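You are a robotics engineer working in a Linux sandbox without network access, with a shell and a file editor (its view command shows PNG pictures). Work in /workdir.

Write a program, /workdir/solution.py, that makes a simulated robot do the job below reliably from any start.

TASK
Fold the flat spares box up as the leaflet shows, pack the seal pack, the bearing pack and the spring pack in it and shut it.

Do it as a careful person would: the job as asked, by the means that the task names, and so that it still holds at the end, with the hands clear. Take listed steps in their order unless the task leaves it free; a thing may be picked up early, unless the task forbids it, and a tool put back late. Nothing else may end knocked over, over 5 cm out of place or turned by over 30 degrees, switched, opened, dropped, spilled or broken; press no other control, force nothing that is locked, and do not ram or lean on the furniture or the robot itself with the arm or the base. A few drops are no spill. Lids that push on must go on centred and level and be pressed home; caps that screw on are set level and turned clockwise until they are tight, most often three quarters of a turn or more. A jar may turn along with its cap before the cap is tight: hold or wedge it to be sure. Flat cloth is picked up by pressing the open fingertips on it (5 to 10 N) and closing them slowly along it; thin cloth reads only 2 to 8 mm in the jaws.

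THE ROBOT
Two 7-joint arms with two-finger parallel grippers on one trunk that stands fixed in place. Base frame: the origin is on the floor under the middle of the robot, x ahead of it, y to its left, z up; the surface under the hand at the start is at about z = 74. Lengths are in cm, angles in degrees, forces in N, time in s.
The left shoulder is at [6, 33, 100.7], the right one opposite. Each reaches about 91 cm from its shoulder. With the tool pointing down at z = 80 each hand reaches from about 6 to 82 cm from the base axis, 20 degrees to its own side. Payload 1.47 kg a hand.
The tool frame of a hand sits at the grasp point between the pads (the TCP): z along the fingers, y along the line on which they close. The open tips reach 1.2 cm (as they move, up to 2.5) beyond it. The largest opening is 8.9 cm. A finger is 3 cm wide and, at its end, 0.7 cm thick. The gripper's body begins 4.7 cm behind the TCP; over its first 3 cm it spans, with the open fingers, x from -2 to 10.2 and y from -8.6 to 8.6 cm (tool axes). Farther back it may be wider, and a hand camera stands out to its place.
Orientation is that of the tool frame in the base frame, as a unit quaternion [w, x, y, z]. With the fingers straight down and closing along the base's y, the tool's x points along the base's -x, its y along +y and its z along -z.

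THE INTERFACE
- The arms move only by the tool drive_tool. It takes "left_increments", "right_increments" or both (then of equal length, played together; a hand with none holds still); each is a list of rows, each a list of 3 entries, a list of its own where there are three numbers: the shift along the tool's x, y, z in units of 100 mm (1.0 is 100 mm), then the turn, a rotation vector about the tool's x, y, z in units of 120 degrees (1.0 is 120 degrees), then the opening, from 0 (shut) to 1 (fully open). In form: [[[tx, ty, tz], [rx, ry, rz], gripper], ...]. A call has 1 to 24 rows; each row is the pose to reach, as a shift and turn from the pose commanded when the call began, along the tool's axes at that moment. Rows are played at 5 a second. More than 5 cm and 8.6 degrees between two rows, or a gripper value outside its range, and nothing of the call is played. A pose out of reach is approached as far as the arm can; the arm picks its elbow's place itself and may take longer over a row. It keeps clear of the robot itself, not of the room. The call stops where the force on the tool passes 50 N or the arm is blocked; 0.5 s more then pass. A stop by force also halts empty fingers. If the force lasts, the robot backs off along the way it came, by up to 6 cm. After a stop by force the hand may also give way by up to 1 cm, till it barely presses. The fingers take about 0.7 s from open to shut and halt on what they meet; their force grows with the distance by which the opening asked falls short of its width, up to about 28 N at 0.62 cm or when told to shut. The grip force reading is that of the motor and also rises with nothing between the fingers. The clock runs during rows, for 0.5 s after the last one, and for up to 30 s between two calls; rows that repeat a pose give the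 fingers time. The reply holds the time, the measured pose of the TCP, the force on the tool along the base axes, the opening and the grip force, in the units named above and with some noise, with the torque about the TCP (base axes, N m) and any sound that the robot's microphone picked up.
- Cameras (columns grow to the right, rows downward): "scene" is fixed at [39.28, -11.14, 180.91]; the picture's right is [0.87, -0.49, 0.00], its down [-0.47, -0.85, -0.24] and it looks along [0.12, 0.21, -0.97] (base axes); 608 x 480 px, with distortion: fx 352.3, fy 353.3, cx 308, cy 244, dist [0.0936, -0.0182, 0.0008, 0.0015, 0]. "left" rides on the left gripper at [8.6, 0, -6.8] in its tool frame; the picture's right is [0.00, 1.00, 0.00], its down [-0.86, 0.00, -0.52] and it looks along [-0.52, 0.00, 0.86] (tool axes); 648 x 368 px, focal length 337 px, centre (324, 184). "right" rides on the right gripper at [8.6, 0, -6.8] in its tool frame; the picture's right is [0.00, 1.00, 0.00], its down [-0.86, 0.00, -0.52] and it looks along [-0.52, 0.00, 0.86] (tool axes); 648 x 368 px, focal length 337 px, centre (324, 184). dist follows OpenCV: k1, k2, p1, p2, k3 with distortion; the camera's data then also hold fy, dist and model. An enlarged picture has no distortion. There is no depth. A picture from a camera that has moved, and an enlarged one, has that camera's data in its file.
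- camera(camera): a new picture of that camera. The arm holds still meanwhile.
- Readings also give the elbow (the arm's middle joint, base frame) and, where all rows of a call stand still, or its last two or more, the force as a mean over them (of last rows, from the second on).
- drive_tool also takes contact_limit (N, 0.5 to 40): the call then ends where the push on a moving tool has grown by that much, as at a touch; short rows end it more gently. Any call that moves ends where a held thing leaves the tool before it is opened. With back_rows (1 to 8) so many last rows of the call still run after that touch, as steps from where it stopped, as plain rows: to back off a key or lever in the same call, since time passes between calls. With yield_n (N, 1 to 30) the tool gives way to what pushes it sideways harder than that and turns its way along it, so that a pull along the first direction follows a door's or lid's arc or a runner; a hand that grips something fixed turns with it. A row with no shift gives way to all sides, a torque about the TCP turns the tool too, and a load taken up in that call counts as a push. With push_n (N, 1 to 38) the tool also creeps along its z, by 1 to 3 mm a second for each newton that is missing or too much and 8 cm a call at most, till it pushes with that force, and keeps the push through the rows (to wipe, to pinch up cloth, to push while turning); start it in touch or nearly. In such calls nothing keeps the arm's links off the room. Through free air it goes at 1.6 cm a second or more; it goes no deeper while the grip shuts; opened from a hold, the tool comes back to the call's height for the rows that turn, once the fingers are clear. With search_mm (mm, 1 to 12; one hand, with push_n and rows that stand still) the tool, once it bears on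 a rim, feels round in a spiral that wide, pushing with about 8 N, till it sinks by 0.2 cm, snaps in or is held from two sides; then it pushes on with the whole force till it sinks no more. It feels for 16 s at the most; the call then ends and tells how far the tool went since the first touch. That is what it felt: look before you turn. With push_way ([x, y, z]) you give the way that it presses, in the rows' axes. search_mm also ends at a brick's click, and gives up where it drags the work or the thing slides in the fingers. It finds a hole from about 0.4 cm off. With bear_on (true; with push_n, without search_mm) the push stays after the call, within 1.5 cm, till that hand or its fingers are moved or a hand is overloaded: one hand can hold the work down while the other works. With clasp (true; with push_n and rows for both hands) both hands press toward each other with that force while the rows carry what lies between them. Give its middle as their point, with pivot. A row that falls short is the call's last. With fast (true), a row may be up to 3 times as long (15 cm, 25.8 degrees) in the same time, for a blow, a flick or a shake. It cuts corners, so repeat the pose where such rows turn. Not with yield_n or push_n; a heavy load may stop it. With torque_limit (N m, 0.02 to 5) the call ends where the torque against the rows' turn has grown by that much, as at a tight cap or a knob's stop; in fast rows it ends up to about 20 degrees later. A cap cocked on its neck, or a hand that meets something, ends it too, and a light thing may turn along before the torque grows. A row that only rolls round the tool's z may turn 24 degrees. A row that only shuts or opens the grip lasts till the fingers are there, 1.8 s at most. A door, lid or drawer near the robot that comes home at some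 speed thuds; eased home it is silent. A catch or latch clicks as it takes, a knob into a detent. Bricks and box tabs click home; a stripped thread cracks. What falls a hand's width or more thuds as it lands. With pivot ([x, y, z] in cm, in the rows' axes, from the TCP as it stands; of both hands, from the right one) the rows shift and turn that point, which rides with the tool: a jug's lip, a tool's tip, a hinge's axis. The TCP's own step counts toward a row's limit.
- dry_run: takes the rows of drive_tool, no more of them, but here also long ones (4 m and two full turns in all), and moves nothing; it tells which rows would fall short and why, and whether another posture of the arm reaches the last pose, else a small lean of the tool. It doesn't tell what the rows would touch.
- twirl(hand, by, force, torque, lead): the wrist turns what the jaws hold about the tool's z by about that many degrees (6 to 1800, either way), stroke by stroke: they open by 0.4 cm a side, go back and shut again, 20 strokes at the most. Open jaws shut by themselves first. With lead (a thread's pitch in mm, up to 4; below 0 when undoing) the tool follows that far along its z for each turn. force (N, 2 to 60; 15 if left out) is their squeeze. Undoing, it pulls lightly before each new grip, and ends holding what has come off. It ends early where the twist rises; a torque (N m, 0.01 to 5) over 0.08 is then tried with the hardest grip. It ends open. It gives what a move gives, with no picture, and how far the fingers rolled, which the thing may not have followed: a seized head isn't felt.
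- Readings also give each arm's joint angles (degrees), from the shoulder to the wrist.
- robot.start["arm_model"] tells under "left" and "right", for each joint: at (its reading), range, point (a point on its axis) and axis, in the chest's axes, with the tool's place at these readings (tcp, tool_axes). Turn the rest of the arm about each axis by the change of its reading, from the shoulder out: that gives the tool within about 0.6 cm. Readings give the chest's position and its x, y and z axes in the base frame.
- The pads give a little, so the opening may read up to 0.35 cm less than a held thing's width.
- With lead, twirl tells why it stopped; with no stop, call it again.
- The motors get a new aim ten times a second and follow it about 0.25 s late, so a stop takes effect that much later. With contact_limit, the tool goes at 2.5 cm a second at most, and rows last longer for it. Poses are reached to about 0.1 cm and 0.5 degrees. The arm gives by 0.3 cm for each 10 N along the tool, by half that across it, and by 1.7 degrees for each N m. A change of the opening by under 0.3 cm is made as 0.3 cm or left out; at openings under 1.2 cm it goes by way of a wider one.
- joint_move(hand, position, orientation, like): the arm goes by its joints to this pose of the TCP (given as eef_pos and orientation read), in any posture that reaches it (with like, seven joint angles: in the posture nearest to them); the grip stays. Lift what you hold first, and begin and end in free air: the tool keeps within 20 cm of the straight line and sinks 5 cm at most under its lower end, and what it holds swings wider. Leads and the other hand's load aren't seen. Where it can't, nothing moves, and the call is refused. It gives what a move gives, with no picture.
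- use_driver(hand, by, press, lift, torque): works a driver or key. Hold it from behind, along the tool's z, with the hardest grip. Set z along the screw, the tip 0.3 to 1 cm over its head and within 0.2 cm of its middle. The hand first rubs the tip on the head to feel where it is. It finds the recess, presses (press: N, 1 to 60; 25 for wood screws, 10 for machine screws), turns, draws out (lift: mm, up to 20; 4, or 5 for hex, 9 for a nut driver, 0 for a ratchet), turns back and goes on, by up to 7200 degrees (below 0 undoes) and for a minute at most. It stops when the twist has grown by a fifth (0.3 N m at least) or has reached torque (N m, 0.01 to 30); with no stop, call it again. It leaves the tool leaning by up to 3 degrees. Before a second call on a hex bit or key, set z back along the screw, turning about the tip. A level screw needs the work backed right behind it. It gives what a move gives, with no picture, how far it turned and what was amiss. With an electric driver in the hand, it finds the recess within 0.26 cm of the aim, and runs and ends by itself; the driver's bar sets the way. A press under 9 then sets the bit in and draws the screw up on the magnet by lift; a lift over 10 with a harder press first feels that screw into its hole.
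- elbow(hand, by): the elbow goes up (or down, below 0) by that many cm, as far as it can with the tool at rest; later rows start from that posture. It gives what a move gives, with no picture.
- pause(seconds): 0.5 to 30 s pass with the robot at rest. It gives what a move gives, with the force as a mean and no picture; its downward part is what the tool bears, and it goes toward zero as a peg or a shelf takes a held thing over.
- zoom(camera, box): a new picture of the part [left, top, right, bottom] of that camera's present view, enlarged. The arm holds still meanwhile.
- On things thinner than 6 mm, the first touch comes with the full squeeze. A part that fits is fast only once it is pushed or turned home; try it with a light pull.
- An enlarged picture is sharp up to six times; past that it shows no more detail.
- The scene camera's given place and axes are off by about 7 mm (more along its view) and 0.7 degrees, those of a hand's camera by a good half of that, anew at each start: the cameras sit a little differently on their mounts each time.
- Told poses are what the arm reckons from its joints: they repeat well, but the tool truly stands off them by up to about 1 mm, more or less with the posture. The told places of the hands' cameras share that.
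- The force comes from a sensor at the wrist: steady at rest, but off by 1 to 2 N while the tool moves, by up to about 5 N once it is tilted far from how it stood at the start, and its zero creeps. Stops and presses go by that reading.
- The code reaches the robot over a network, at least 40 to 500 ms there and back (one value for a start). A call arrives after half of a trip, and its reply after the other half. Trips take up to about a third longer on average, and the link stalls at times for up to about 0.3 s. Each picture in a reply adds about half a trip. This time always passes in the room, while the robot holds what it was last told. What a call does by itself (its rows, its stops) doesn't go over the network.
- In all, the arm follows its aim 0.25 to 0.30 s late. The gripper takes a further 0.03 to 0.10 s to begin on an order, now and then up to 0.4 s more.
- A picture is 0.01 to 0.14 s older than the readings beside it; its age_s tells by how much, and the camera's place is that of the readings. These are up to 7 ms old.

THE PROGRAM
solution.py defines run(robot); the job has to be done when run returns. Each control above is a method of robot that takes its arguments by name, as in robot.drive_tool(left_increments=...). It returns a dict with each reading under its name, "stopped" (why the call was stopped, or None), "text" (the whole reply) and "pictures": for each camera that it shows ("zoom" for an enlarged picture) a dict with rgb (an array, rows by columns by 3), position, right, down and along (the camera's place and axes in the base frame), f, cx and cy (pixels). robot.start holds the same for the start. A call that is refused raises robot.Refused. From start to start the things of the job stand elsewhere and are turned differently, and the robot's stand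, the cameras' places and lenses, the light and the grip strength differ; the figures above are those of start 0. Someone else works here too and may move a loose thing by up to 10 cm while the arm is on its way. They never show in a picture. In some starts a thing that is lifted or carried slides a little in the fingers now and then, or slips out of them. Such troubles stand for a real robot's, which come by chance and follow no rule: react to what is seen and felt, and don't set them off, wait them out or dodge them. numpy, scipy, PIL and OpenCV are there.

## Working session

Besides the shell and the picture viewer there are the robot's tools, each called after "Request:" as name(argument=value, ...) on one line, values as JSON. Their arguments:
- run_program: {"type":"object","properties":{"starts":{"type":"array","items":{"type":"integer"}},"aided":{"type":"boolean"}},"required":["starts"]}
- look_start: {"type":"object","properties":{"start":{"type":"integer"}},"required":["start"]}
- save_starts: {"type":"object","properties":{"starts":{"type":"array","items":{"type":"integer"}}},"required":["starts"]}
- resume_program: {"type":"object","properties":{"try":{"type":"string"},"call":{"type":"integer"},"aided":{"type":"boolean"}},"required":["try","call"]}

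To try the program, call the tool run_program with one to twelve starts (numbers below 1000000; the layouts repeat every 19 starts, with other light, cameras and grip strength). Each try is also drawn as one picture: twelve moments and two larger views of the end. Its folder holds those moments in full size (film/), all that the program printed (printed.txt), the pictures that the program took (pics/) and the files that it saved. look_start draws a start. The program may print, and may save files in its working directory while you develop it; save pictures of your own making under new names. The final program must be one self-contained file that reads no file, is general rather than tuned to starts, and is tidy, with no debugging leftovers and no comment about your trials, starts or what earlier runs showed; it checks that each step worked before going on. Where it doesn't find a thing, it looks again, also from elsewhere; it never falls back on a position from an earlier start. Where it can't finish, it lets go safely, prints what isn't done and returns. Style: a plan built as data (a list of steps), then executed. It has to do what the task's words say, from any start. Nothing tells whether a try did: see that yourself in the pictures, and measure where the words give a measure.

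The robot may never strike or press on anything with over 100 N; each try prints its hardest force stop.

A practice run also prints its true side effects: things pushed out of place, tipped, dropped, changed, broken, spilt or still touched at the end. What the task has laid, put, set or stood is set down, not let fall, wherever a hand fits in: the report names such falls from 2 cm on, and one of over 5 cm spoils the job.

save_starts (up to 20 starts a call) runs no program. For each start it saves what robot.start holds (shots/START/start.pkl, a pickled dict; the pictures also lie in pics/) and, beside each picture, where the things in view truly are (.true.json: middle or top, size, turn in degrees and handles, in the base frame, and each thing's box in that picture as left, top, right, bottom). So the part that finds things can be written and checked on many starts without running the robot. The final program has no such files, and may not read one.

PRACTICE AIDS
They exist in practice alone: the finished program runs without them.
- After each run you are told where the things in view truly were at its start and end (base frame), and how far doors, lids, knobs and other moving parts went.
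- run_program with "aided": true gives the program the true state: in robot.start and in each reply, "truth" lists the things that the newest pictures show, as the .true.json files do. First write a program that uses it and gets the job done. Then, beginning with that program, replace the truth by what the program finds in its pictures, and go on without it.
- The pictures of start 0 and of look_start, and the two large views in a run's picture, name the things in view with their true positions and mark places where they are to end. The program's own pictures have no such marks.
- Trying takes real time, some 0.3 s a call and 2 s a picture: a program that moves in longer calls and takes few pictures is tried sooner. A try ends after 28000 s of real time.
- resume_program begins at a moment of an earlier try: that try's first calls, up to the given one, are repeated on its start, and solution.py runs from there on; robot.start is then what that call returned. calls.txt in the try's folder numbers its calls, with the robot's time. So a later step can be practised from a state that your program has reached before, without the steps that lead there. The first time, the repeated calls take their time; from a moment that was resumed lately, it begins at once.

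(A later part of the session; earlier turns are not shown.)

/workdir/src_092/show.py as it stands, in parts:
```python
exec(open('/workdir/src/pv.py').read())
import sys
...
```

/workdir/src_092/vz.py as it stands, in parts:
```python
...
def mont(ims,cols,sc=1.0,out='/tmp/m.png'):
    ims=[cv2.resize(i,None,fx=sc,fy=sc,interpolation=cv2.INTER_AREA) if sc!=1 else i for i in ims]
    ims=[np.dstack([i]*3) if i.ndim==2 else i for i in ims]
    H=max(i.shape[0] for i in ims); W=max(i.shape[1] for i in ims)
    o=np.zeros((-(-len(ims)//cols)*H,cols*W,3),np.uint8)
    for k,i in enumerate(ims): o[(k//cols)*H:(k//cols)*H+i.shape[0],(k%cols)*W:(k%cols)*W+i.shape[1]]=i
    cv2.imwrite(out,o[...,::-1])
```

Request:
run_program(starts=[247,248,250,251,252,253,254,255,256,268])

```text
start 247: the program ran to its end; ended at 982 s after 455 calls; force stops 0; side effects: none; picture: runs/092_start247/film.png
truly, at the start (base frame, cm): flat spares box middle [56.6, 10.1, 74.1], turned -113.0 degrees; seal pack middle [52.6, 38.3, 74.9], turned -52.0 degrees; flat spares box inside top [56.8, 10.1, 74.3], turned -113.0 degrees; bearing pack middle [48.0, -8.1, 74.9], turned -16.0 degrees; spring pack middle [56.1, -22.4, 74.9], turned -174.0 degrees; flat spares box right side middle [51.6, -1.4, 74.1], turned to 0.0 degrees (shut 90.0, open 0.0); flat spares box left front ear middle [53.3, 25.2, 74.1], turned to -0.0 degrees (shut 90.0, open 0.0); flat spares box right front ear middle [43.4, 2.2, 74.1], turned to -0.0 degrees (shut 90.0, open 0.0); flat spares box inner wall middle [43.5, 15.8, 74.1], turned to -0.0 degrees (shut 90.0, open 0.0); flat spares box wall top middle [46.0, 14.7, 74.1], turned to -0.0 degrees (shut 90.0, open 0.0); flat spares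 box right back ear middle [59.7, -4.9, 74.1], turned to 0.0 degrees (shut 90.0, open 0.0); flat spares box front wall middle [48.5, 13.6, 74.1], turned to -0.0 degrees (shut 90.0, open 0.0); flat spares box left side middle [61.6, 21.7, 74.1], turned to 0.0 degrees (shut 90.0, open 0.0); flat spares box right lid wing middle [68.1, -7.3, 74.1], turned to 0.0 degrees (shut 90.0, open 0.0); flat spares box back wall middle [64.7, 6.6, 74.1], turned to -0.0 degrees (shut 90.0, open 0.0); flat spares box left back ear middle [69.7, 18.2, 74.1], turned to 0.0 degrees (shut 90.0, open 0.0)
truly, at the end (base frame, cm): flat spares box inside top [53.2, -6.0, 74.3], turned 90.0 degrees; flat spares box left lid wing middle [52.9, -15.6, 76.9], turned to 92.1 degrees (shut 90.0, open 0.0); flat spares box right lid wing middle [52.8, 3.6, 76.9], turned to 92.6 degrees (shut 90.0, open 0.0); flat spares box left side middle [53.4, -16.1, 76.6], turned to 91.2 degrees (shut 90.0, open 0.0); flat spares box right side middle [53.3, 4.2, 76.6], turned to 90.0 degrees (shut 90.0, open 0.0); flat spares box lid middle [52.7, -6.0, 78.6], turned to 95.3 degrees (shut 90.0, open 0.0); flat spares box wall top middle [59.5, -6.0, 79.0], turned to 81.0 degrees (shut 90.0, open 0.0); flat spares box back wall middle [46.9, -6.0, 76.6], turned to 87.6 degrees (shut 90.0, open 0.0); flat spares box inner wall middle [59.1, -6.0, 76.7], turned to 98.1 degrees (shut 90.0, open 0.0); flat spares box lid flap middle [58.6, -6.0, 76.4], turned to 84.4 degrees (shut 90.0, open 0.0); flat spares box front wall middle [59.8, -6.0, 76.6], turned to 89.5 degrees (shut 90.0, open 0.0)
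truly, parts that move: flat spares box right side turns from 90 (shut) to 0 (open) degrees: 0 at the start, 0 to 146.6 on the way, 90 at the end; flat spares box left front ear turns from 90 (shut) to 0 (open) degrees: -0 at the start, -27.4 to 151.9 on the way, 89.6 at the end; flat spares box right front ear turns from 90 (shut) to 0 (open) degrees: -0 at the start, -27.9 to 150.3 on the way, 89.6 at the end; flat spares box inner wall turns from 90 (shut) to 0 (open) degrees: -0 at the start, -0 to 109.2 on the way, 98.1 at the end; flat spares box wall top turns from 90 (shut) to 0 (open) degrees: -0 at the start, -0 to 97.8 on the way, 81 at the end; flat spares box right back ear turns from 90 (shut) to 0 (open) degrees: 0 at the start, -27.9 to 162.1 on the way, 89.4 at the end; flat spares box front wall turns from 90 (shut) to 0 (open) degrees: -0 at the start, -0 to 91.4 on the way, 89.5 at the end; flat spares box left side turns from 90 (shut) to 0 (open) degrees: 0 at the start, 0 to 145.9 on the way, 91.2 at the end
set the packs aside: it did not work
pack the seal pack: the fingers missed the seal pack
The box is folded, packed and shut.

start 248: the program ran to its end; ended at 1024 s after 446 calls; force stops 0; side effects: none; picture: runs/092_start248/film.png
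truly, at the start (base frame, cm): flat spares box middle [51.3, -21.4, 74.1], turned -93.0 degrees; seal pack middle [48.0, 14.8, 74.9], turned -129.0 degrees; flat spares box inside top [51.5, -21.4, 74.3], turned -93.0 degrees; bearing pack middle [36.3, -6.6, 74.9], turned 71.0 degrees; spring pack middle [65.9, -40.2, 74.9], turned 115.0 degrees; flat spares box right front ear middle [41.7, -33.4, 74.1], turned to -0.0 degrees (shut 90.0, open 0.0); flat spares box right side middle [50.7, -33.9, 74.1], turned to 0.0 degrees (shut 90.0, open 0.0); flat spares box front wall middle [42.5, -20.9, 74.1], turned to -0.0 degrees (shut 90.0, open 0.0); flat spares box right back ear middle [59.4, -34.4, 74.1], turned to 0.0 degrees (shut 90.0, open 0.0); flat spares box wall top middle [39.8, -20.8, 74.1], turned to -0.0 degrees (shut 90.0, open 0.0); flat spares box inner wall middle [37.1, -20.6, 74.1], turned to -0.0 degrees (shut 90.0, open 0.0); flat spares box back wall middle [60.1, -21.8, 74.1], turned to -0.0 degrees (shut 90.0, open 0.0); flat spares box left front ear middle [43.0, -8.4, 74.1], turned to -0.0 degrees (shut 90.0, open 0.0); flat spares box right lid wing middle [68.1, -33.7, 74.1], turned to 0.0 degrees (shut 90.0, open 0.0); flat spares box left side middle [52.0, -8.8, 74.1], turned to 0.0 degrees (shut 90.0, open 0.0); flat spares box lid middle [68.4, -22.3, 74.1], turned to -0.0 degrees (shut 90.0, open 0.0)
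truly, at the end (base frame, cm): flat spares box inside top [53.5, -6.0, 74.3], turned 89.0 degrees; flat spares box right lid wing middle [53.4, 3.6, 77.0], turned to 93.5 degrees (shut 90.0, open 0.0); flat spares box left lid wing middle [52.9, -15.5, 77.0], turned to 94.7 degrees (shut 90.0, open 0.0); flat spares box right side middle [53.9, 4.2, 76.6], turned to 89.8 degrees (shut 90.0, open 0.0); flat spares box left side middle [53.4, -16.1, 76.6], turned to 90.4 degrees (shut 90.0, open 0.0); flat spares box lid middle [52.9, -6.0, 78.8], turned to 94.2 degrees (shut 90.0, open 0.0); flat spares box wall top middle [59.7, -6.1, 79.0], turned to 80.6 degrees (shut 90.0, open 0.0); flat spares box back wall middle [47.1, -5.9, 76.6], turned to 87.5 degrees (shut 90.0, open 0.0); flat spares box lid flap middle [58.9, -6.1, 76.6], turned to 85.5 degrees (shut 90.0, open 0.0); flat spares box inner wall middle [59.4, -6.1, 76.7], turned to 98.4 degrees (shut 90.0, open 0.0); flat spares box front wall middle [60.1, -6.1, 76.6], turned to 89.5 degrees (shut 90.0, open 0.0)
truly, parts that move: flat spares box right front ear turns from 90 (shut) to 0 (open) degrees: -0 at the start, -26.2 to 151.7 on the way, 89.6 at the end; flat spares box right side turns from 90 (shut) to 0 (open) degrees: 0 at the start, 0 to 145.5 on the way, 89.8 at the end; flat spares box front wall turns from 90 (shut) to 0 (open) degrees: -0 at the start, -0 to 91.1 on the way, 89.5 at the end; flat spares box right back ear turns from 90 (shut) to 0 (open) degrees: 0 at the start, -26.2 to 160.5 on the way, 89.4 at the end; flat spares box wall top turns from 90 (shut) to 0 (open) degrees: -0 at the start, -0 to 97.8 on the way, 80.6 at the end; flat spares box inner wall turns from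 90 (shut) to 0 (open) degrees: -0 at the start, -0 to 109.2 on the way, 98.4 at the end; flat spares box back wall turns from 90 (shut) to 0 (open) degrees: -0 at the start, -0.5 to 90.7 on the way, 87.5 at the end; flat spares box left front ear turns from 90 (shut) to 0 (open) degrees: -0 at the start, -26.7 to 152.3 on the way, 89.6 at the end
set the packs aside: the fingers missed the bearing pack
fold the right wing in: it did not work
The box is folded, packed and shut.

start 250: the program ran to its end; ended at 812 s after 404 calls; force stops 1, the hardest at 50 N; side effects: none; picture: runs/092_start250/film.png
truly, at the start (base frame, cm): flat spares box middle [60.0, -3.1, 74.1], turned -12.0 degrees; seal pack middle [62.6, 35.1, 74.9], turned -43.0 degrees; flat spares box inside top [60.0, -3.0, 74.3], turned -12.0 degrees; bearing pack middle [51.0, -28.3, 74.9], turned -31.0 degrees; spring pack middle [64.1, -31.3, 74.9], turned -89.0 degrees; flat spares box left lid wing middle [52.4, 16.3, 74.1], turned to 0.0 degrees (shut 90.0, open 0.0); flat spares box left back ear middle [49.5, 8.1, 74.1], turned to 0.0 degrees (shut 90.0, open 0.0); flat spares box left side middle [47.7, -0.5, 74.1], turned to 0.0 degrees (shut 90.0, open 0.0); flat spares box lid middle [63.6, 13.6, 74.1], turned to -0.0 degrees (shut 90.0, open 0.0); flat spares box back wall middle [61.8, 5.5, 74.1], turned to -0.0 degrees (shut 90.0, open 0.0); flat spares box left front ear middle [45.8, -9.3, 74.1], turned to -0.0 degrees (shut 90.0, open 0.0); flat spares box lid flap middle [65.2, 21.3, 74.1], turned to 0.0 degrees (shut 90.0, open 0.0); flat spares box inner wall middle [57.0, -17.1, 74.1], turned to -0.0 degrees (shut 90.0, open 0.0); flat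 spares box wall top middle [57.5, -14.4, 74.1], turned to -0.0 degrees (shut 90.0, open 0.0); flat spares box front wall middle [58.1, -11.8, 74.1], turned to -0.0 degrees (shut 90.0, open 0.0); flat spares box right lid wing middle [74.8, 11.5, 74.1], turned to 0.0 degrees (shut 90.0, open 0.0)
truly, at the end (base frame, cm): flat spares box left lid wing middle [52.7, -15.8, 77.0], turned to 92.5 degrees (shut 90.0, open 0.0); flat spares box right lid wing middle [52.9, 3.5, 77.0], turned to 90.8 degrees (shut 90.0, open 0.0); flat spares box left side middle [53.2, -16.3, 76.6], turned to 90.3 degrees (shut 90.0, open 0.0); flat spares box right side middle [53.3, 4.0, 76.6], turned to 90.2 degrees (shut 90.0, open 0.0); flat spares box lid middle [52.6, -6.2, 78.8], turned to 94.0 degrees (shut 90.0, open 0.0); flat spares box wall top middle [59.4, -6.2, 79.0], turned to 80.7 degrees (shut 90.0, open 0.0); flat spares box back wall middle [46.7, -6.1, 76.6], turned to 87.5 degrees (shut 90.0, open 0.0); flat spares box lid flap middle [58.5, -6.2, 76.7], turned to 85.7 degrees (shut 90.0, open 0.0); flat spares box inner wall middle [59.0, -6.2, 76.7], turned to 98.3 degrees (shut 90.0, open 0.0); flat spares box front wall middle [59.7, -6.2, 76.6], turned to 89.5 degrees (shut 90.0, open 0.0)
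truly, parts that move: flat spares box left lid wing turns from 90 (shut) to 0 (open) degrees: 0 at the start, -0.1 to 157.1 on the way, 92.5 at the end; flat spares box left back ear turns from 90 (shut) to 0 (open) degrees: 0 at the start, -27.9 to 158.7 on the way, 89.4 at the end; flat spares box left side turns from 90 (shut) to 0 (open) degrees: 0 at the start, 0 to 146.4 on the way, 90.3 at the end; flat spares box lid turns from 90 (shut) to 0 (open) degrees: -0 at the start, -1.3 to 94 on the way, 94 at the end; flat spares box back wall turns from 90 (shut) to 0 (open) degrees: -0 at the start, -0.5 to 90.7 on the way, 87.5 at the end; flat spares box left front ear turns from 90 (shut) to 0 (open) degrees: -0 at the start, -27.9 to 150.7 on the way, 89.6 at the end; flat spares box lid flap turns from 90 (shut) to 0 (open) degrees: 0 at the start, -0.2 to 101.7 on the way, 85.7 at the end; flat spares box inner wall turns from 90 (shut) to 0 (open) degrees: -0 at the start, -0 to 108.8 on the way, 98.3 at the end
fold the left side up: stopped in row 17 (right hand): the force on the tool passed its limit at 50 N (the readings are from after the stop); the commanded pose is now the measured one
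The box is folded, packed and shut.

start 251: the program ran to its end; ended at 879 s after 415 calls; force stops 0; side effects: none; picture: runs/092_start251/film.png
truly, at the start (base frame, cm): flat spares box middle [53.5, -15.4, 74.1], turned -92.0 degrees; seal pack middle [47.8, 11.5, 74.9], turned -27.0 degrees; flat spares box inside top [53.7, -15.4, 74.3], turned -92.0 degrees; bearing pack middle [60.9, -40.7, 74.9], turned 86.0 degrees; spring pack middle [77.0, -44.8, 74.9], turned 82.0 degrees; flat spares box left front ear middle [44.9, -2.6, 74.1], turned to -0.0 degrees (shut 90.0, open 0.0); flat spares box left side middle [53.9, -2.8, 74.1], turned to 0.0 degrees (shut 90.0, open 0.0); flat spares box left back ear middle [62.7, -3.1, 74.1], turned to 0.0 degrees (shut 90.0, open 0.0); flat spares box front wall middle [44.7, -15.1, 74.1], turned to -0.0 degrees (shut 90.0, open 0.0); flat spares box wall top middle [42.0, -15.1, 74.1], turned to -0.0 degrees (shut 90.0, open 0.0); flat spares box inner wall middle [39.3, -15.0, 74.1], turned to -0.0 degrees (shut 90.0, open 0.0); flat spares box back wall middle [62.4, -15.7, 74.1], turned to -0.0 degrees (shut 90.0, open 0.0); flat spares box right front ear middle [44.2, -27.7, 74.1], turned to -0.0 degrees (shut 90.0, open 0.0); flat spares box left lid wing middle [71.3, -4.4, 74.1], turned to 0.0 degrees (shut 90.0, open 0.0); flat spares box right side middle [53.2, -28.0, 74.1], turned to 0.0 degrees (shut 90.0, open 0.0); flat spares box right back ear middle [61.9, -28.2, 74.1], turned to 0.0 degrees (shut 90.0, open 0.0)
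truly, at the end (base frame, cm): flat spares box inside top [53.3, -6.9, 74.3], turned 87.0 degrees; flat spares box left lid wing middle [52.5, -16.6, 76.9], turned to 90.8 degrees (shut 90.0, open 0.0); flat spares box left side middle [52.9, -17.0, 76.6], turned to 90.9 degrees (shut 90.0, open 0.0); flat spares box right lid wing middle [53.4, 2.8, 76.9], turned to 87.8 degrees (shut 90.0, open 0.0); flat spares box right side middle [54.0, 3.2, 76.6], turned to 90.0 degrees (shut 90.0, open 0.0); flat spares box lid middle [52.8, -6.9, 78.7], turned to 95.3 degrees (shut 90.0, open 0.0); flat spares box wall top middle [59.6, -7.2, 79.0], turned to 80.8 degrees (shut 90.0, open 0.0); flat spares box back wall middle [47.0, -6.6, 76.6], turned to 87.5 degrees (shut 90.0, open 0.0); flat spares box inner wall middle [59.2, -7.2, 76.7], turned to 98.2 degrees (shut 90.0, open 0.0); flat spares box lid flap middle [58.7, -7.2, 76.4], turned to 84.4 degrees (shut 90.0, open 0.0); flat spares box front wall middle [59.9, -7.3, 76.6], turned to 89.5 degrees (shut 90.0, open 0.0)
truly, parts that move: flat spares box left front ear turns from 90 (shut) to 0 (open) degrees: -0 at the start, -27.9 to 153.6 on the way, 89.6 at the end; flat spares box left side turns from 90 (shut) to 0 (open) degrees: 0 at the start, 0 to 146.4 on the way, 90.9 at the end; flat spares box left back ear turns from 90 (shut) to 0 (open) degrees: 0 at the start, -27.9 to 162.1 on the way, 89.5 at the end; flat spares box front wall turns from 90 (shut) to 0 (open) degrees: -0 at the start, -0 to 91.2 on the way, 89.5 at the end; flat spares box wall top turns from 90 (shut) to 0 (open) degrees: -0 at the start, -0 to 97.6 on the way, 80.8 at the end; flat spares box inner wall turns from 90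 (shut) to 0 (open) degrees: -0 at the start, -0 to 108.8 on the way, 98.2 at the end; flat spares box back wall turns from 90 (shut) to 0 (open) degrees: -0 at the start, -0.5 to 90.7 on the way, 87.5 at the end; flat spares box right front ear turns from 90 (shut) to 0 (open) degrees: -0 at the start, -26.3 to 152.2 on the way, 89.6 at the end
The box is folded, packed and shut.

start 252: the program ran to its end; ended at 823 s after 335 calls; force stops 0; side effects: none; picture: runs/092_start252/film.png
truly, at the start (base frame, cm): flat spares box middle [57.4, -5.0, 74.1], turned 124.0 degrees; seal pack middle [46.1, 15.2, 74.9], turned -5.0 degrees; flat spares box inside top [57.3, -5.1, 74.3], turned 124.0 degrees; bearing pack middle [60.8, -35.2, 74.9], turned -108.0 degrees; spring pack middle [73.5, -37.0, 74.9], turned 8.0 degrees; flat spares box right back ear middle [43.1, 0.4, 74.1], turned to 0.0 degrees (shut 90.0, open 0.0); flat spares box right side middle [50.3, 5.4, 74.1], turned to 0.0 degrees (shut 90.0, open 0.0); flat spares box right lid wing middle [36.6, -5.4, 74.1], turned to 0.0 degrees (shut 90.0, open 0.0); flat spares box right front ear middle [57.8, 10.5, 74.1], turned to -0.0 degrees (shut 90.0, open 0.0); flat spares box back wall middle [50.2, -10.0, 74.1], turned to -0.0 degrees (shut 90.0, open 0.0); flat spares box lid middle [43.3, -14.7, 74.1], turned to -0.0 degrees (shut 90.0, open 0.0); flat spares box lid flap middle [36.9, -19.1, 74.1], turned to 0.0 degrees (shut 90.0, open 0.0); flat spares box front wall middle [64.7, 0.0, 74.1], turned to -0.0 degrees (shut 90.0, open 0.0); flat spares box wall top middle [67.0, 1.6, 74.1], turned to -0.0 degrees (shut 90.0, open 0.0); flat spares box inner wall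 middle [69.2, 3.1, 74.1], turned to -0.0 degrees (shut 90.0, open 0.0)
truly, at the end (base frame, cm): flat spares box right lid wing middle [52.4, 3.5, 77.0], turned to 91.8 degrees (shut 90.0, open 0.0); flat spares box left lid wing middle [52.5, -15.8, 77.0], turned to 89.9 degrees (shut 90.0, open 0.0); flat spares box right side middle [52.9, 4.0, 76.6], turned to 89.9 degrees (shut 90.0, open 0.0); flat spares box left side middle [53.0, -16.3, 76.6], turned to 90.0 degrees (shut 90.0, open 0.0); flat spares box right back ear middle [46.8, 1.3, 76.6], turned to 89.4 degrees (shut 90.0, open 0.0); flat spares box lid middle [52.3, -6.1, 78.8], turned to 94.2 degrees (shut 90.0, open 0.0); flat spares box wall top middle [59.1, -6.1, 79.0], turned to 80.6 degrees (shut 90.0, open 0.0); flat spares box back wall middle [46.4, -6.2, 76.6], turned to 87.5 degrees (shut 90.0, open 0.0); flat spares box lid flap middle [58.2, -6.1, 76.6], turned to 85.5 degrees (shut 90.0, open 0.0); flat spares box inner wall middle [58.7, -6.1, 76.7], turned to 98.4 degrees (shut 90.0, open 0.0); flat spares box front wall middle [59.4, -6.1, 76.6], turned to 89.5 degrees (shut 90.0, open 0.0)
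truly, parts that move: flat spares box right back ear turns from 90 (shut) to 0 (open) degrees: 0 at the start, -28 to 159.2 on the way, 89.4 at the end; flat spares box right side turns from 90 (shut) to 0 (open) degrees: 0 at the start, 0 to 146.7 on the way, 89.9 at the end; flat spares box right lid wing turns from 90 (shut) to 0 (open) degrees: 0 at the start, 0 to 155.8 on the way, 91.8 at the end; flat spares box right front ear turns from 90 (shut) to 0 (open) degrees: -0 at the start, -28.1 to 149.1 on the way, 89.6 at the end; flat spares box back wall turns from 90 (shut) to 0 (open) degrees: -0 at the start, -0.5 to 90.7 on the way, 87.5 at the end; flat spares box lid turns from 90 (shut) to 0 (open) degrees: -0 at the start, -0.1 to 94.2 on the way, 94.2 at the end; flat spares box lid flap turns from 90 (shut) to 0 (open) degrees: 0 at the start, 0 to 100.6 on the way, 85.5 at the end; flat spares box front wall turns from 90 (shut) to 0 (open) degrees: -0 at the start, -0 to 90.7 on the way, 89.5 at the end
The box is folded, packed and shut.

start 253: the program ran to its end; ended at 852 s after 399 calls; force stops 0; side effects: none; picture: runs/092_start253/film.png
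truly, at the start (base frame, cm): flat spares box middle [57.3, 12.3, 74.1], turned 155.0 degrees; seal pack middle [48.7, 34.0, 74.9], turned -121.0 degrees; flat spares box inside top [57.3, 12.2, 74.3], turned 155.0 degrees; bearing pack middle [63.1, -29.8, 74.9], turned -178.0 degrees; spring pack middle [54.1, -24.4, 74.9], turned 94.0 degrees; flat spares box right side middle [46.0, 17.7, 74.1], turned to 0.0 degrees (shut 90.0, open 0.0); flat spares box lid flap middle [46.8, -10.3, 74.1], turned to 0.0 degrees (shut 90.0, open 0.0); flat spares box right back ear middle [42.3, 9.7, 74.1], turned to 0.0 degrees (shut 90.0, open 0.0); flat spares box lid middle [50.1, -3.2, 74.1], turned to -0.0 degrees (shut 90.0, open 0.0); flat spares box right front ear middle [49.8, 25.8, 74.1], turned to -0.0 degrees (shut 90.0, open 0.0); flat spares box right lid wing middle [39.6, 1.4, 74.1], turned to 0.0 degrees (shut 90.0, open 0.0); flat spares box back wall middle [53.6, 4.3, 74.1], turned to -0.0 degrees (shut 90.0, open 0.0); flat spares box left lid wing middle [60.4, -8.3, 74.1], turned to 0.0 degrees (shut 90.0, open 0.0); flat spares box front wall middle [61.1, 20.3, 74.1], turned to -0.0 degrees (shut 90.0, open 0.0); flat spares box wall top middle [62.2, 22.8, 74.1], turned to -0.0 degrees (shut 90.0, open 0.0); flat spares box inner wall middle [63.4, 25.3, 74.1], turned to -0.0 degrees (shut 90.0, open 0.0)
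truly, at the end (base frame, cm): flat spares box left lid wing middle [52.9, -14.7, 76.9], turned to 92.1 degrees (shut 90.0, open 0.0); flat spares box right lid wing middle [52.6, 4.6, 76.9], turned to 91.5 degrees (shut 90.0, open 0.0); flat spares box left side middle [53.4, -15.2, 76.6], turned to 90.5 degrees (shut 90.0, open 0.0); flat spares box right side middle [53.1, 5.1, 76.6], turned to 89.6 degrees (shut 90.0, open 0.0); flat spares box lid middle [52.6, -5.1, 78.7], turned to 94.8 degrees (shut 90.0, open 0.0); flat spares box wall top middle [59.4, -4.9, 79.0], turned to 80.9 degrees (shut 90.0, open 0.0); flat spares box back wall middle [46.7, -5.2, 76.6], turned to 87.5 degrees (shut 90.0, open 0.0); flat spares box inner wall middle [59.0, -5.0, 76.7], turned to 98.2 degrees (shut 90.0, open 0.0); flat spares box lid flap middle [58.5, -5.0, 76.5], turned to 84.9 degrees (shut 90.0, open 0.0); flat spares box front wall middle [59.7, -4.9, 76.6], turned to 89.5 degrees (shut 90.0, open 0.0)
truly, parts that move: flat spares box right side turns from 90 (shut) to 0 (open) degrees: 0 at the start, 0 to 144.4 on the way, 89.6 at the end; flat spares box lid flap turns from 90 (shut) to 0 (open) degrees: 0 at the start, 0 to 101.5 on the way, 84.9 at the end; flat spares box right back ear turns from 90 (shut) to 0 (open) degrees: 0 at the start, -23.3 to 161.3 on the way, 89.6 at the end; flat spares box lid turns from 90 (shut) to 0 (open) degrees: -0 at the start, -0.1 to 94.8 on the way, 94.8 at the end; flat spares box right front ear turns from 90 (shut) to 0 (open) degrees: -0 at the start, -23.3 to 152.7 on the way, 89.6 at the end; flat spares box right lid wing turns from 90 (shut) to 0 (open) degrees: 0 at the start, 0 to 155.4 on the way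, 91.5 at the end; flat spares box back wall turns from 90 (shut) to 0 (open) degrees: -0 at the start, -0.5 to 90.7 on the way, 87.5 at the end; flat spares box left lid wing turns from 90 (shut) to 0 (open) degrees: 0 at the start, -0.1 to 157.1 on the way, 92.1 at the end
pack the spring pack: the fingers missed the spring pack
The box is folded, packed and shut.

start 254: the program ran to its end; ended at 870 s after 421 calls; force stops 0; side effects: none; picture: runs/092_start254/film.png
truly, at the start (base frame, cm): flat spares box middle [47.3, 9.0, 74.1], turned -32.0 degrees; seal pack middle [47.8, 41.2, 74.9], turned -107.0 degrees; flat spares box inside top [47.4, 9.1, 74.3], turned -32.0 degrees; bearing pack middle [38.6, -17.7, 74.9], turned 56.0 degrees; spring pack middle [56.4, -21.1, 74.9], turned -33.0 degrees; flat spares box left lid wing middle [46.8, 29.8, 74.1], turned to 0.0 degrees (shut 90.0, open 0.0); flat spares box left back ear middle [41.3, 23.0, 74.1], turned to 0.0 degrees (shut 90.0, open 0.0); flat spares box lid middle [56.3, 23.5, 74.1], turned to -0.0 degrees (shut 90.0, open 0.0); flat spares box back wall middle [52.0, 16.5, 74.1], turned to -0.0 degrees (shut 90.0, open 0.0); flat spares box lid flap middle [60.5, 30.2, 74.1], turned to 0.0 degrees (shut 90.0, open 0.0); flat spares box left side middle [36.6, 15.6, 74.1], turned to 0.0 degrees (shut 90.0, open 0.0); flat spares box inner wall middle [39.8, -3.1, 74.1], turned to -0.0 degrees (shut 90.0, open 0.0); flat spares box right front ear middle [53.2, -5.3, 74.1], turned to -0.0 degrees (shut 90.0, open 0.0); flat spares box wall top middle [41.2, -0.9, 74.1], turned to -0.0 degrees (shut 90.0, open 0.0); flat spares box front wall middle [42.6,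 1.5, 74.1], turned to -0.0 degrees (shut 90.0, open 0.0); flat spares box right lid wing middle [66.2, 17.7, 74.1], turned to 0.0 degrees (shut 90.0, open 0.0)
truly, at the end (base frame, cm): flat spares box middle [54.0, -6.1, 74.1], turned 88.0 degrees; flat spares box inside top [53.9, -6.1, 74.3], turned 88.0 degrees; flat spares box left lid wing middle [53.3, -15.7, 77.1], turned to 91.2 degrees (shut 90.0, open 0.0); flat spares box right lid wing middle [53.8, 3.6, 77.1], turned to 91.1 degrees (shut 90.0, open 0.0); flat spares box left side middle [53.7, -16.2, 76.6], turned to 90.5 degrees (shut 90.0, open 0.0); flat spares box right side middle [54.3, 4.0, 76.6], turned to 89.9 degrees (shut 90.0, open 0.0); flat spares box lid middle [53.3, -6.1, 78.8], turned to 93.5 degrees (shut 90.0, open 0.0); flat spares box wall top middle [60.1, -6.3, 79.0], turned to 80.9 degrees (shut 90.0, open 0.0); flat spares box back wall middle [47.5, -5.9, 76.6], turned to 87.4 degrees (shut 90.0, open 0.0); flat spares box lid flap middle [59.3, -6.3, 76.8], turned to 86.2 degrees (shut 90.0, open 0.0); flat spares box inner wall middle [59.7, -6.3, 76.7], turned to 98.1 degrees (shut 90.0, open 0.0); flat spares box front wall middle [60.5, -6.3, 76.6], turned to 89.5 degrees (shut 90.0, open 0.0)
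truly, parts that move: flat spares box left lid wing turns from 90 (shut) to 0 (open) degrees: 0 at the start, -0.6 to 154.5 on the way, 91.2 at the end; flat spares box left back ear turns from 90 (shut) to 0 (open) degrees: 0 at the start, -27.9 to 158.7 on the way, 89.4 at the end; flat spares box lid turns from 90 (shut) to 0 (open) degrees: -0 at the start, -0 to 93.5 on the way, 93.5 at the end; flat spares box back wall turns from 90 (shut) to 0 (open) degrees: -0 at the start, -0.5 to 90.7 on the way, 87.4 at the end; flat spares box lid flap turns from 90 (shut) to 0 (open) degrees: 0 at the start, -0.5 to 106.3 on the way, 86.2 at the end; flat spares box left side turns from 90 (shut) to 0 (open) degrees: 0 at the start, 0 to 146.6 on the way, 90.5 at the end; flat spares box inner wall turns from 90 (shut) to 0 (open) degrees: -0 at the start, -0 to 109 on the way, 98.1 at the end; flat spares box right front ear turns from 90 (shut) to 0 (open) degrees: -0 at the start, -33.3 to 145.5 on the way, 89.6 at the end
set the packs aside: the fingers missed the bearing pack
The box is folded, packed and shut.

start 255: the program ran to its end; ended at 966 s after 433 calls; force stops 0; side effects: none; picture: runs/092_start255/film.png
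truly, at the start (base frame, cm): flat spares box middle [58.6, -14.8, 74.1], turned -88.0 degrees; seal pack middle [49.6, 36.9, 74.9], turned -170.0 degrees; flat spares box inside top [58.8, -14.8, 74.3], turned -88.0 degrees; bearing pack middle [48.6, -35.7, 74.9], turned -99.0 degrees; spring pack middle [75.6, -33.5, 74.9], turned -133.0 degrees; flat spares box inner wall middle [44.4, -15.3, 74.1], turned to -0.0 degrees (shut 90.0, open 0.0); flat spares box right front ear middle [50.1, -27.6, 74.1], turned to -0.0 degrees (shut 90.0, open 0.0); flat spares box wall top middle [47.0, -15.2, 74.1], turned to -0.0 degrees (shut 90.0, open 0.0); flat spares box front wall middle [49.8, -15.1, 74.1], turned to -0.0 degrees (shut 90.0, open 0.0); flat spares box left front ear middle [49.2, -2.6, 74.1], turned to -0.0 degrees (shut 90.0, open 0.0); flat spares box right side middle [59.0, -27.3, 74.1], turned to 0.0 degrees (shut 90.0, open 0.0); flat spares box left side middle [58.2, -2.2, 74.1], turned to 0.0 degrees (shut 90.0, open 0.0); flat spares box right back ear middle [67.8, -27.0, 74.1], turned to 0.0 degrees (shut 90.0, open 0.0); flat spares box back wall middle [67.4, -14.5, 74.1], turned to -0.0 degrees (shut 90.0, open 0.0); flat spares box left back ear middle [66.9, -1.9, 74.1], turned to 0.0 degrees (shut 90.0, open 0.0)
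truly, at the end (base frame, cm): flat spares box middle [53.6, -6.7, 74.1], turned 88.0 degrees; flat spares box inside top [53.5, -6.7, 74.3], turned 88.0 degrees; flat spares box left lid wing middle [52.9, -16.3, 77.0], turned to 92.9 degrees (shut 90.0, open 0.0); flat spares box right lid wing middle [53.4, 2.9, 77.0], turned to 91.4 degrees (shut 90.0, open 0.0); flat spares box left side middle [53.4, -16.8, 76.6], turned to 91.5 degrees (shut 90.0, open 0.0); flat spares box right side middle [53.9, 3.4, 76.6], turned to 90.0 degrees (shut 90.0, open 0.0); flat spares box lid middle [52.9, -6.7, 78.8], turned to 94.3 degrees (shut 90.0, open 0.0); flat spares box wall top middle [59.7, -6.9, 79.0], turned to 80.6 degrees (shut 90.0, open 0.0); flat spares box back wall middle [47.1, -6.5, 76.6], turned to 87.5 degrees (shut 90.0, open 0.0); flat spares box lid flap middle [58.9, -6.9, 76.6], turned to 85.4 degrees (shut 90.0, open 0.0); flat spares box inner wall middle [59.4, -6.9, 76.7], turned to 98.5 degrees (shut 90.0, open 0.0); flat spares box front wall middle [60.1, -6.9, 76.6], turned to 89.5 degrees (shut 90.0, open 0.0)
truly, parts that move: flat spares box inner wall turns from 90 (shut) to 0 (open) degrees: -0 at the start, -0 to 108.6 on the way, 98.5 at the end; flat spares box right front ear turns from 90 (shut) to 0 (open) degrees: -0 at the start, -27.9 to 148.7 on the way, 89.6 at the end; flat spares box wall top turns from 90 (shut) to 0 (open) degrees: -0 at the start, -0 to 97.7 on the way, 80.6 at the end; flat spares box front wall turns from 90 (shut) to 0 (open) degrees: -0 at the start, -0 to 91.5 on the way, 89.5 at the end; flat spares box left front ear turns from 90 (shut) to 0 (open) degrees: -0 at the start, -26.6 to 149.4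 on the way, 89.6 at the end; flat spares box right side turns from 90 (shut) to 0 (open) degrees: 0 at the start, 0 to 146.6 on the way, 90 at the end; flat spares box left side turns from 90 (shut) to 0 (open) degrees: 0 at the start, 0 to 145.6 on the way, 91.5 at the end; flat spares box right back ear turns from 90 (shut) to 0 (open) degrees: 0 at the start, -27.9 to 160.4 on the way, 89.4 at the end
fold the front wall up: the pad lost the edge
The box is folded, packed and shut.

start 256: the program ran to its end; ended at 873 s after 406 calls; force stops 0; side effects: none; picture: runs/092_start256/film.png
truly, at the start (base frame, cm): flat spares box middle [52.1, -8.7, 74.1], turned -75.0 degrees; seal pack middle [57.2, 34.2, 74.9], turned -180.0 degrees; flat spares box inside top [52.3, -8.6, 74.3], turned -75.0 degrees; bearing pack middle [69.6, -31.3, 74.9], turned -63.0 degrees; spring pack middle [49.2, -31.5, 74.9], turned 35.0 degrees; flat spares box left side middle [48.8, 3.4, 74.1], turned to 0.0 degrees (shut 90.0, open 0.0); flat spares box left front ear middle [40.1, 1.0, 74.1], turned to -0.0 degrees (shut 90.0, open 0.0); flat spares box left back ear middle [57.3, 5.7, 74.1], turned to 0.0 degrees (shut 90.0, open 0.0); flat spares box front wall middle [43.6, -11.0, 74.1], turned to -0.0 degrees (shut 90.0, open 0.0); flat spares box wall top middle [40.9, -11.7, 74.1], turned to -0.0 degrees (shut 90.0, open 0.0); flat spares box right front ear middle [46.7, -23.2, 74.1], turned to -0.0 degrees (shut 90.0, open 0.0); flat spares box back wall middle [60.6, -6.4, 74.1], turned to -0.0 degrees (shut 90.0, open 0.0); flat spares box left lid wing middle [65.9, 7.0, 74.1], turned to 0.0 degrees (shut 90.0, open 0.0); flat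 spares box inner wall middle [38.4, -12.4, 74.1], turned to -0.0 degrees (shut 90.0, open 0.0); flat spares box right side middle [55.4, -20.8, 74.1], turned to 0.0 degrees (shut 90.0, open 0.0); flat spares box lid middle [68.6, -4.2, 74.1], turned to -0.0 degrees (shut 90.0, open 0.0)
truly, at the end (base frame, cm): flat spares box inside top [53.9, -5.5, 74.3], turned 90.0 degrees; flat spares box left lid wing middle [53.6, -15.1, 77.0], turned to 91.9 degrees (shut 90.0, open 0.0); flat spares box right lid wing middle [53.6, 4.2, 77.0], turned to 90.5 degrees (shut 90.0, open 0.0); flat spares box left side middle [54.1, -15.7, 76.6], turned to 90.0 degrees (shut 90.0, open 0.0); flat spares box right side middle [54.1, 4.7, 76.6], turned to 89.8 degrees (shut 90.0, open 0.0); flat spares box lid middle [53.4, -5.5, 78.7], turned to 94.4 degrees (shut 90.0, open 0.0); flat spares box wall top middle [60.2, -5.5, 79.0], turned to 81.0 degrees (shut 90.0, open 0.0); flat spares box back wall middle [47.5, -5.5, 76.6], turned to 87.5 degrees (shut 90.0, open 0.0); flat spares box lid flap middle [59.3, -5.5, 76.6], turned to 85.2 degrees (shut 90.0, open 0.0); flat spares box inner wall middle [59.8, -5.5, 76.7], turned to 98.1 degrees (shut 90.0, open 0.0); flat spares box front wall middle [60.5, -5.5, 76.6], turned to 89.5 degrees (shut 90.0, open 0.0)
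truly, parts that move: flat spares box left side turns from 90 (shut) to 0 (open) degrees: 0 at the start, 0 to 146.6 on the way, 90 at the end; flat spares box left front ear turns from 90 (shut) to 0 (open) degrees: -0 at the start, -27.9 to 153.2 on the way, 89.6 at the end; flat spares box left back ear turns from 90 (shut) to 0 (open) degrees: 0 at the start, -27.9 to 160 on the way, 89.4 at the end; flat spares box front wall turns from 90 (shut) to 0 (open) degrees: -0 at the start, -0 to 90.7 on the way, 89.5 at the end; flat spares box wall top turns from 90 (shut) to 0 (open) degrees: -0 at the start, -0 to 97.2 on the way, 81 at the end; flat spares box right front ear turns from 90 (shut) to 0 (open) degrees: -0 at the start, -27.9 to 155.2 on the way, 89.6 at the end; flat spares box back wall turns from 90 (shut) to 0 (open) degrees: -0 at the start, -0.5 to 90.7 on the way, 87.5 at the end; flat spares box left lid wing turns from 90 (shut) to 0 (open) degrees: 0 at the start, 0 to 157.2 on the way, 91.9 at the end
The box is folded, packed and shut.

start 268: the program ran to its end; ended at 960 s after 414 calls; force stops 0; side effects: none; picture: runs/092_start268/film.png
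truly, at the start (base frame, cm): flat spares box middle [58.1, 18.1, 74.1], turned 168.0 degrees; seal pack middle [44.3, 39.5, 74.9], turned -139.0 degrees; flat spares box inside top [58.1, 17.9, 74.3], turned 168.0 degrees; bearing pack middle [44.6, -15.8, 74.9], turned -55.0 degrees; spring pack middle [43.3, -27.6, 74.9], turned -7.0 degrees; flat spares box right side middle [45.8, 20.8, 74.1], turned to 0.0 degrees (shut 90.0, open 0.0); flat spares box right front ear middle [47.8, 29.6, 74.1], turned to -0.0 degrees (shut 90.0, open 0.0); flat spares box right lid wing middle [43.2, 3.5, 74.1], turned to 0.0 degrees (shut 90.0, open 0.0); flat spares box right back ear middle [44.0, 12.2, 74.1], turned to 0.0 degrees (shut 90.0, open 0.0); flat spares box lid flap middle [52.8, -6.3, 74.1], turned to 0.0 degrees (shut 90.0, open 0.0); flat spares box lid middle [54.5, 1.4, 74.1], turned to -0.0 degrees (shut 90.0, open 0.0); flat spares box front wall middle [60.0, 26.7, 74.1], turned to -0.0 degrees (shut 90.0, open 0.0); flat spares box wall top middle [60.6, 29.4, 74.1], turned to -0.0 degrees (shut 90.0, open 0.0); flat spares box back wall middle [56.2, 9.5, 74.1], turned to -0.0 degrees (shut 90.0, open 0.0); flat spares box inner wall middle [61.2, 32.0, 74.1], turned to -0.0 degrees (shut 90.0, open 0.0); flat spares box left lid wing middle [65.6, -1.4, 74.1], turned to 0.0 degrees (shut 90.0, open 0.0)
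truly, at the end (base frame, cm): flat spares box inside top [53.2, -4.9, 74.3], turned 92.0 degrees; flat spares box right lid wing middle [52.6, 4.8, 76.9], turned to 91.9 degrees (shut 90.0, open 0.0); flat spares box left lid wing middle [53.2, -14.5, 76.9], turned to 91.2 degrees (shut 90.0, open 0.0); flat spares box right side middle [53.1, 5.3, 76.6], turned to 89.9 degrees (shut 90.0, open 0.0); flat spares box left side middle [53.7, -14.9, 76.6], turned to 91.1 degrees (shut 90.0, open 0.0); flat spares box lid middle [52.7, -4.9, 78.7], turned to 94.7 degrees (shut 90.0, open 0.0); flat spares box wall top middle [59.5, -4.6, 79.0], turned to 80.9 degrees (shut 90.0, open 0.0); flat spares box back wall middle [46.9, -5.1, 76.6], turned to 87.5 degrees (shut 90.0, open 0.0); flat spares box inner wall middle [59.1, -4.7, 76.7], turned to 98.1 degrees (shut 90.0, open 0.0); flat spares box lid flap middle [58.7, -4.7, 76.5], turned to 85.0 degrees (shut 90.0, open 0.0); flat spares box front wall middle [59.8, -4.6, 76.6], turned to 89.5 degrees (shut 90.0, open 0.0)
truly, parts that move: flat spares box right side turns from 90 (shut) to 0 (open) degrees: 0 at the start, 0 to 146.1 on the way, 89.9 at the end; flat spares box right front ear turns from 90 (shut) to 0 (open) degrees: -0 at the start, -27.9 to 150.9 on the way, 89.6 at the end; flat spares box right lid wing turns from 90 (shut) to 0 (open) degrees: 0 at the start, 0 to 155.3 on the way, 91.9 at the end; flat spares box right back ear turns from 90 (shut) to 0 (open) degrees: 0 at the start, -27.9 to 160 on the way, 89.4 at the end; flat spares box lid flap turns from 90 (shut) to 0 (open) degrees: 0 at the start, 0 to 106.3 on the way, 85 at the end; flat spares box lid turns from 90 (shut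) to 0 (open) degrees: -0 at the start, -0.1 to 94.7 on the way, 94.7 at the end; flat spares box front wall turns from 90 (shut) to 0 (open) degrees: -0 at the start, -0 to 91.2 on the way, 89.5 at the end; flat spares box wall top turns from 90 (shut) to 0 (open) degrees: -0 at the start, -0 to 97.9 on the way, 80.9 at the end
set the packs aside: the fingers missed the spring pack
pack the bearing pack: it did not work
The box is folded, packed and shut.
```

```bash
cd /workdir; cp solution.py solution_092.py; cp -r src src_092; cmp solution.py runs/092_start250/solution.py && echo same
cd src; cat > packs.py <<'EOF'
"""packs.py RUNPREFIX: the last look into the open tray and the last look at the shut box"""
exec(open('/workdir/src/pv.py').read())
import sys
ims=[]
for d in sorted(glob.glob(f'/workdir/runs/{sys.argv[1]}*')):
    r=os.path.basename(d); L=sorted(glob.glob(f'{d}/pics/*_left.png'))
    for f in (L[-3],L[-1]):
        im=cv2.imread(f)[40:300,170:470,::-1].copy(); cv2.putText(im,r[-3:],(4,28),0,0.9,(255,0,0),2); ims.append(im)
mont(ims,6,0.7)
EOF
./py packs.py 092; sed -n 60,150p ../runs/092_start250/calls.txt | awk '{printf "%s:%s:%s  ", $1,$2,substr($4,1,3)}'
```

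```text
same
60:93.3:dri  61:94.6:dri  62:95.8:dri  63:99.2:dri  64:100.2:dri  65:102.5:dri  66:102.5:cam  67:102.6:cam  68:105.7:dri  69:107.1:dri  70:108.3:dri  71:111.7:dri  72:112.7:dri  73:114.9:dri  74:114.9:cam  75:115.0:cam  76:117.5:dri  77:118.9:dri  78:120.1:dri  79:123.5:dri  80:124.6:dri  81:126.6:dri  82:126.7:cam  83:126.8:cam  84:129.1:dri  85:130.5:dri  86:131.7:dri  87:135.1:dri  88:136.1:dri  89:138.1:dri  90:138.1:cam  91:138.2:cam  92:140.8:dri  93:140.8:cam  94:140.9:cam  95:142.4:dri  96:142.4:cam  97:142.5:cam  98:146.4:dri  99:146.4:cam  100:146.5:cam  101:150.0:dri  102:150.0:cam  103:150.1:cam  104:152.5:dri  105:152.6:cam  106:152.7:cam  107:154.3:dri  108:154.3:cam  109:154.4:cam  110:156.5:dri  111:158.0:joi  112:159.9:joi  113:162.3:dri  114:165.2:dri  115:167.4:dri  116:167.5:cam  117:167.6:cam  118:169.2:dri  119:171.0:dri  120:171.9:dri  121:173.4:dri  122:175.2:dri  123:179.1:dri  124:181.2:dri  125:183.8:dri  126:185.8:dri  127:185.9:cam  128:185.9:cam  129:189.0:dri  130:193.0:dri  131:208.5:pau  132:210.9:dri  133:212.7:dri  134:212.8:cam  135:212.9:cam  136:214.8:dri  137:216.8:dri  138:219.2:dri  139:222.1:dri  140:224.3:dri  141:224.4:cam  142:224.5:cam  143:226.1:dri  144:227.9:dri  145:228.8:dri  146:230.3:dri  147:232.1:dri  148:235.9:dri  149:238.2:dri  150:240.2:dri  
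```

View /tmp/m.png

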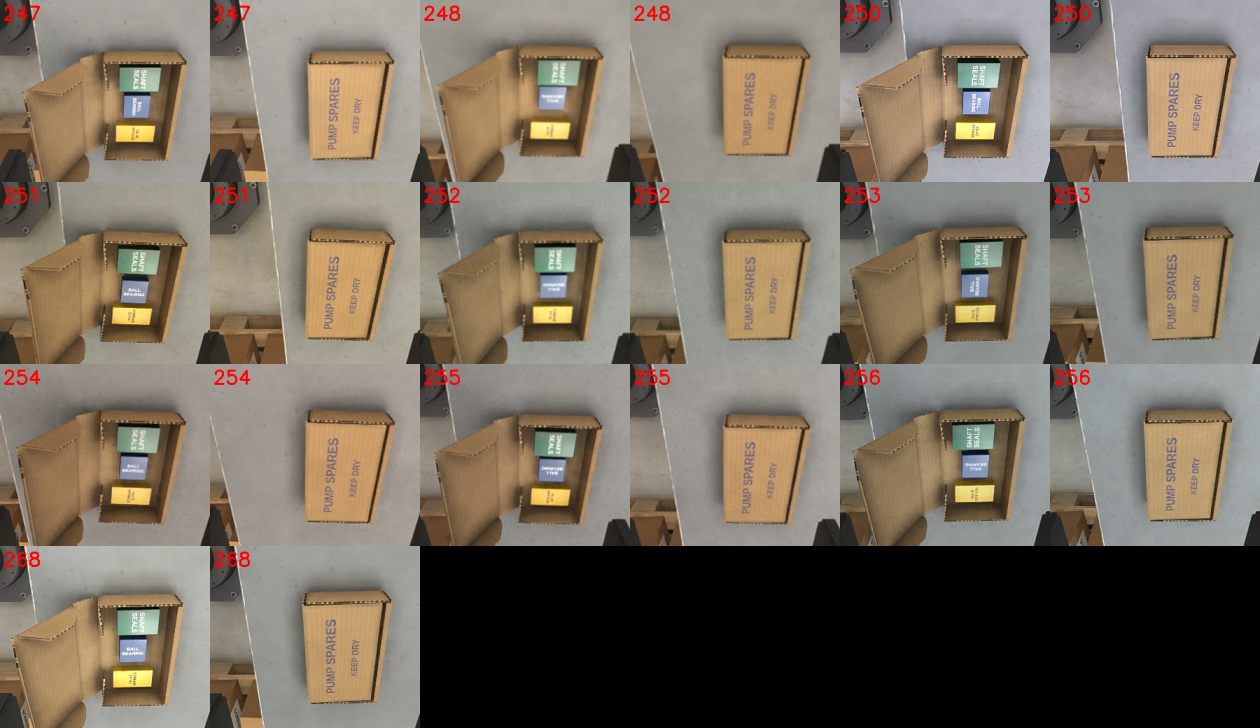

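```bash
cd /workdir/runs; sed -n 150,200p 092_start250/calls.txt | awk '{printf "%s:%s:%s  ", $1,$2,substr($4,1,3)}'; echo; cat 082_start211/printed.txt; cat 083_start211/printed.txt | cut -c1-1500; ls 092_start250/pics/*.png | xargs -n1 basename | awk -F_ '$1>135 && $1<200' | tr '\n' ' '; grep -l "50 N" */printed.txt */log.txt 2>/dev/null | tr '\n' ' '
```

```text
150:240.2:dri  151:242.0:dri  152:242.1:cam  153:242.2:cam  154:244.5:dri  155:248.7:dri  156:249.9:dri  157:251.3:dri  158:252.9:dri  159:254.1:dri  160:255.5:dri  161:256.9:dri  162:258.5:dri  163:258.6:cam  164:258.7:cam  165:261.2:dri  166:264.2:dri  167:266.4:dri  168:266.4:cam  169:266.5:cam  170:268.8:dri  171:272.8:dri  172:288.4:pau  173:291.6:dri  174:293.4:dri  175:293.4:cam  176:293.5:cam  177:296.2:dri  178:306.0:dri  179:307.2:dri  180:308.3:pau  181:310.3:dri  182:312.6:dri  183:312.6:cam  184:312.7:cam  185:315.2:dri  186:325.2:dri  187:326.5:dri  188:339.0:pau  189:341.0:dri  190:343.0:dri  191:343.1:cam  192:343.2:cam  193:345.5:dri  194:348.3:dri  195:349.5:dri  196:351.4:dri  197:351.5:cam  198:351.6:cam  199:353.4:dri  200:355.4:dri  
fold the left side up: stopped in row 17 (right hand): the force on the tool passed its limit at 50 N (the readings are from after the stop); the commanded pose is now the measured one
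The box is folded, packed and shut.
t: 250.8
left_eef_pos: [51.38, -1.13, 79.09]
left_orientation: [0.001, 0.704, 0.71, 0.004]
left_ft_force: [0.2, 1.3, 2.9]
left_torque: [-0.06, 0.0, -0.02]
left_finger_gap: 0.0
left_grasp_force: 20.7
left_joint angles: [48.0, 32.0, -12.2, 104.6, 8.7, 44.1, 121.9]
left_elbow: [20.1, 19.0, 122.81]
right_eef_pos: [51.31, -12.56, 77.01]
right_orientation: [0.091, -0.698, 0.705, 0.084]
right_ft_force: [-0.7, -0.9, 2.8]
right_torque: [-0.03, 0.07, 0.0]
right_finger_gap: 0.0
right_grasp_force: 22.6
right_joint angles: [41.0, 23.2, -19.7, 125.5, 40.3, 32.7, 79.4]
right_elbow: [19.31, -23.81, 125.69]
left joints allow a turn about the tool's z of: [340.0, -80.0]
chest position: [0.0, 0.01, 100.69]
chest axes: [[1.0, -0.0001, 0.0], [0.0001, 1.0, 0.0001], [0.0, -0.0001, 1.0]]
stops so far: 1, the hardest at 50 N
stopped in row 17 (right hand): the force on the tool passed its limit at 50 N (the readings are from after the stop); the commanded pose is now the measured one
scene [(' right side', 132.9), (' left side', 87.4), (' left back ear', -13.1), (' left front ear', -13.2)] [([51.3, -10.7, 74.1], 90.0)]
left [(' right side', 132.9), (' left side', 87.4), (' left back ear', -13.1), (' left front ear', -13.2)] [([51.3, -10.7, 74.1], 90.0)]
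right [(' right side', 132.9), (' left side', 87.4), (' left front ear', -13.2)] [([51.3, -10.7, 74.1], 90.0)]
{'left_eef_pos': [51.38, -1.11, 79.06], 'left_ft_force': [0.2, 1.2, 2.7], 'left_mean force': [0.27, 1.22, 2.61], 'left_grasp_force': 21.9, 'right_eef_pos': [51.32, -12.55, 77.01], 'right_ft_force': [-1.1, -1.7, 3.6], 'right_mean force': [-1.13, -1.7, 3.51], 'right_grasp_force': 21.7}
141_left.png 142_right.png 153_left.png 154_right.png 162_left.png 163_right.png 170_left.png 171_right.png 182_left.png 183_right.png 194_left.png 195_right.png 082_start211/printed.txt 082_start218/printed.txt 083_start211/printed.txt 087_start236/printed.txt 087_start237/printed.txt 087_start249/printed.txt 088_start249/printed.txt 092_start250/printed.txt 059_start4/log.txt 068_start24/log.txt 068_start26/log.txt 075_start27/log.txt 075_start45/log.txt 
```

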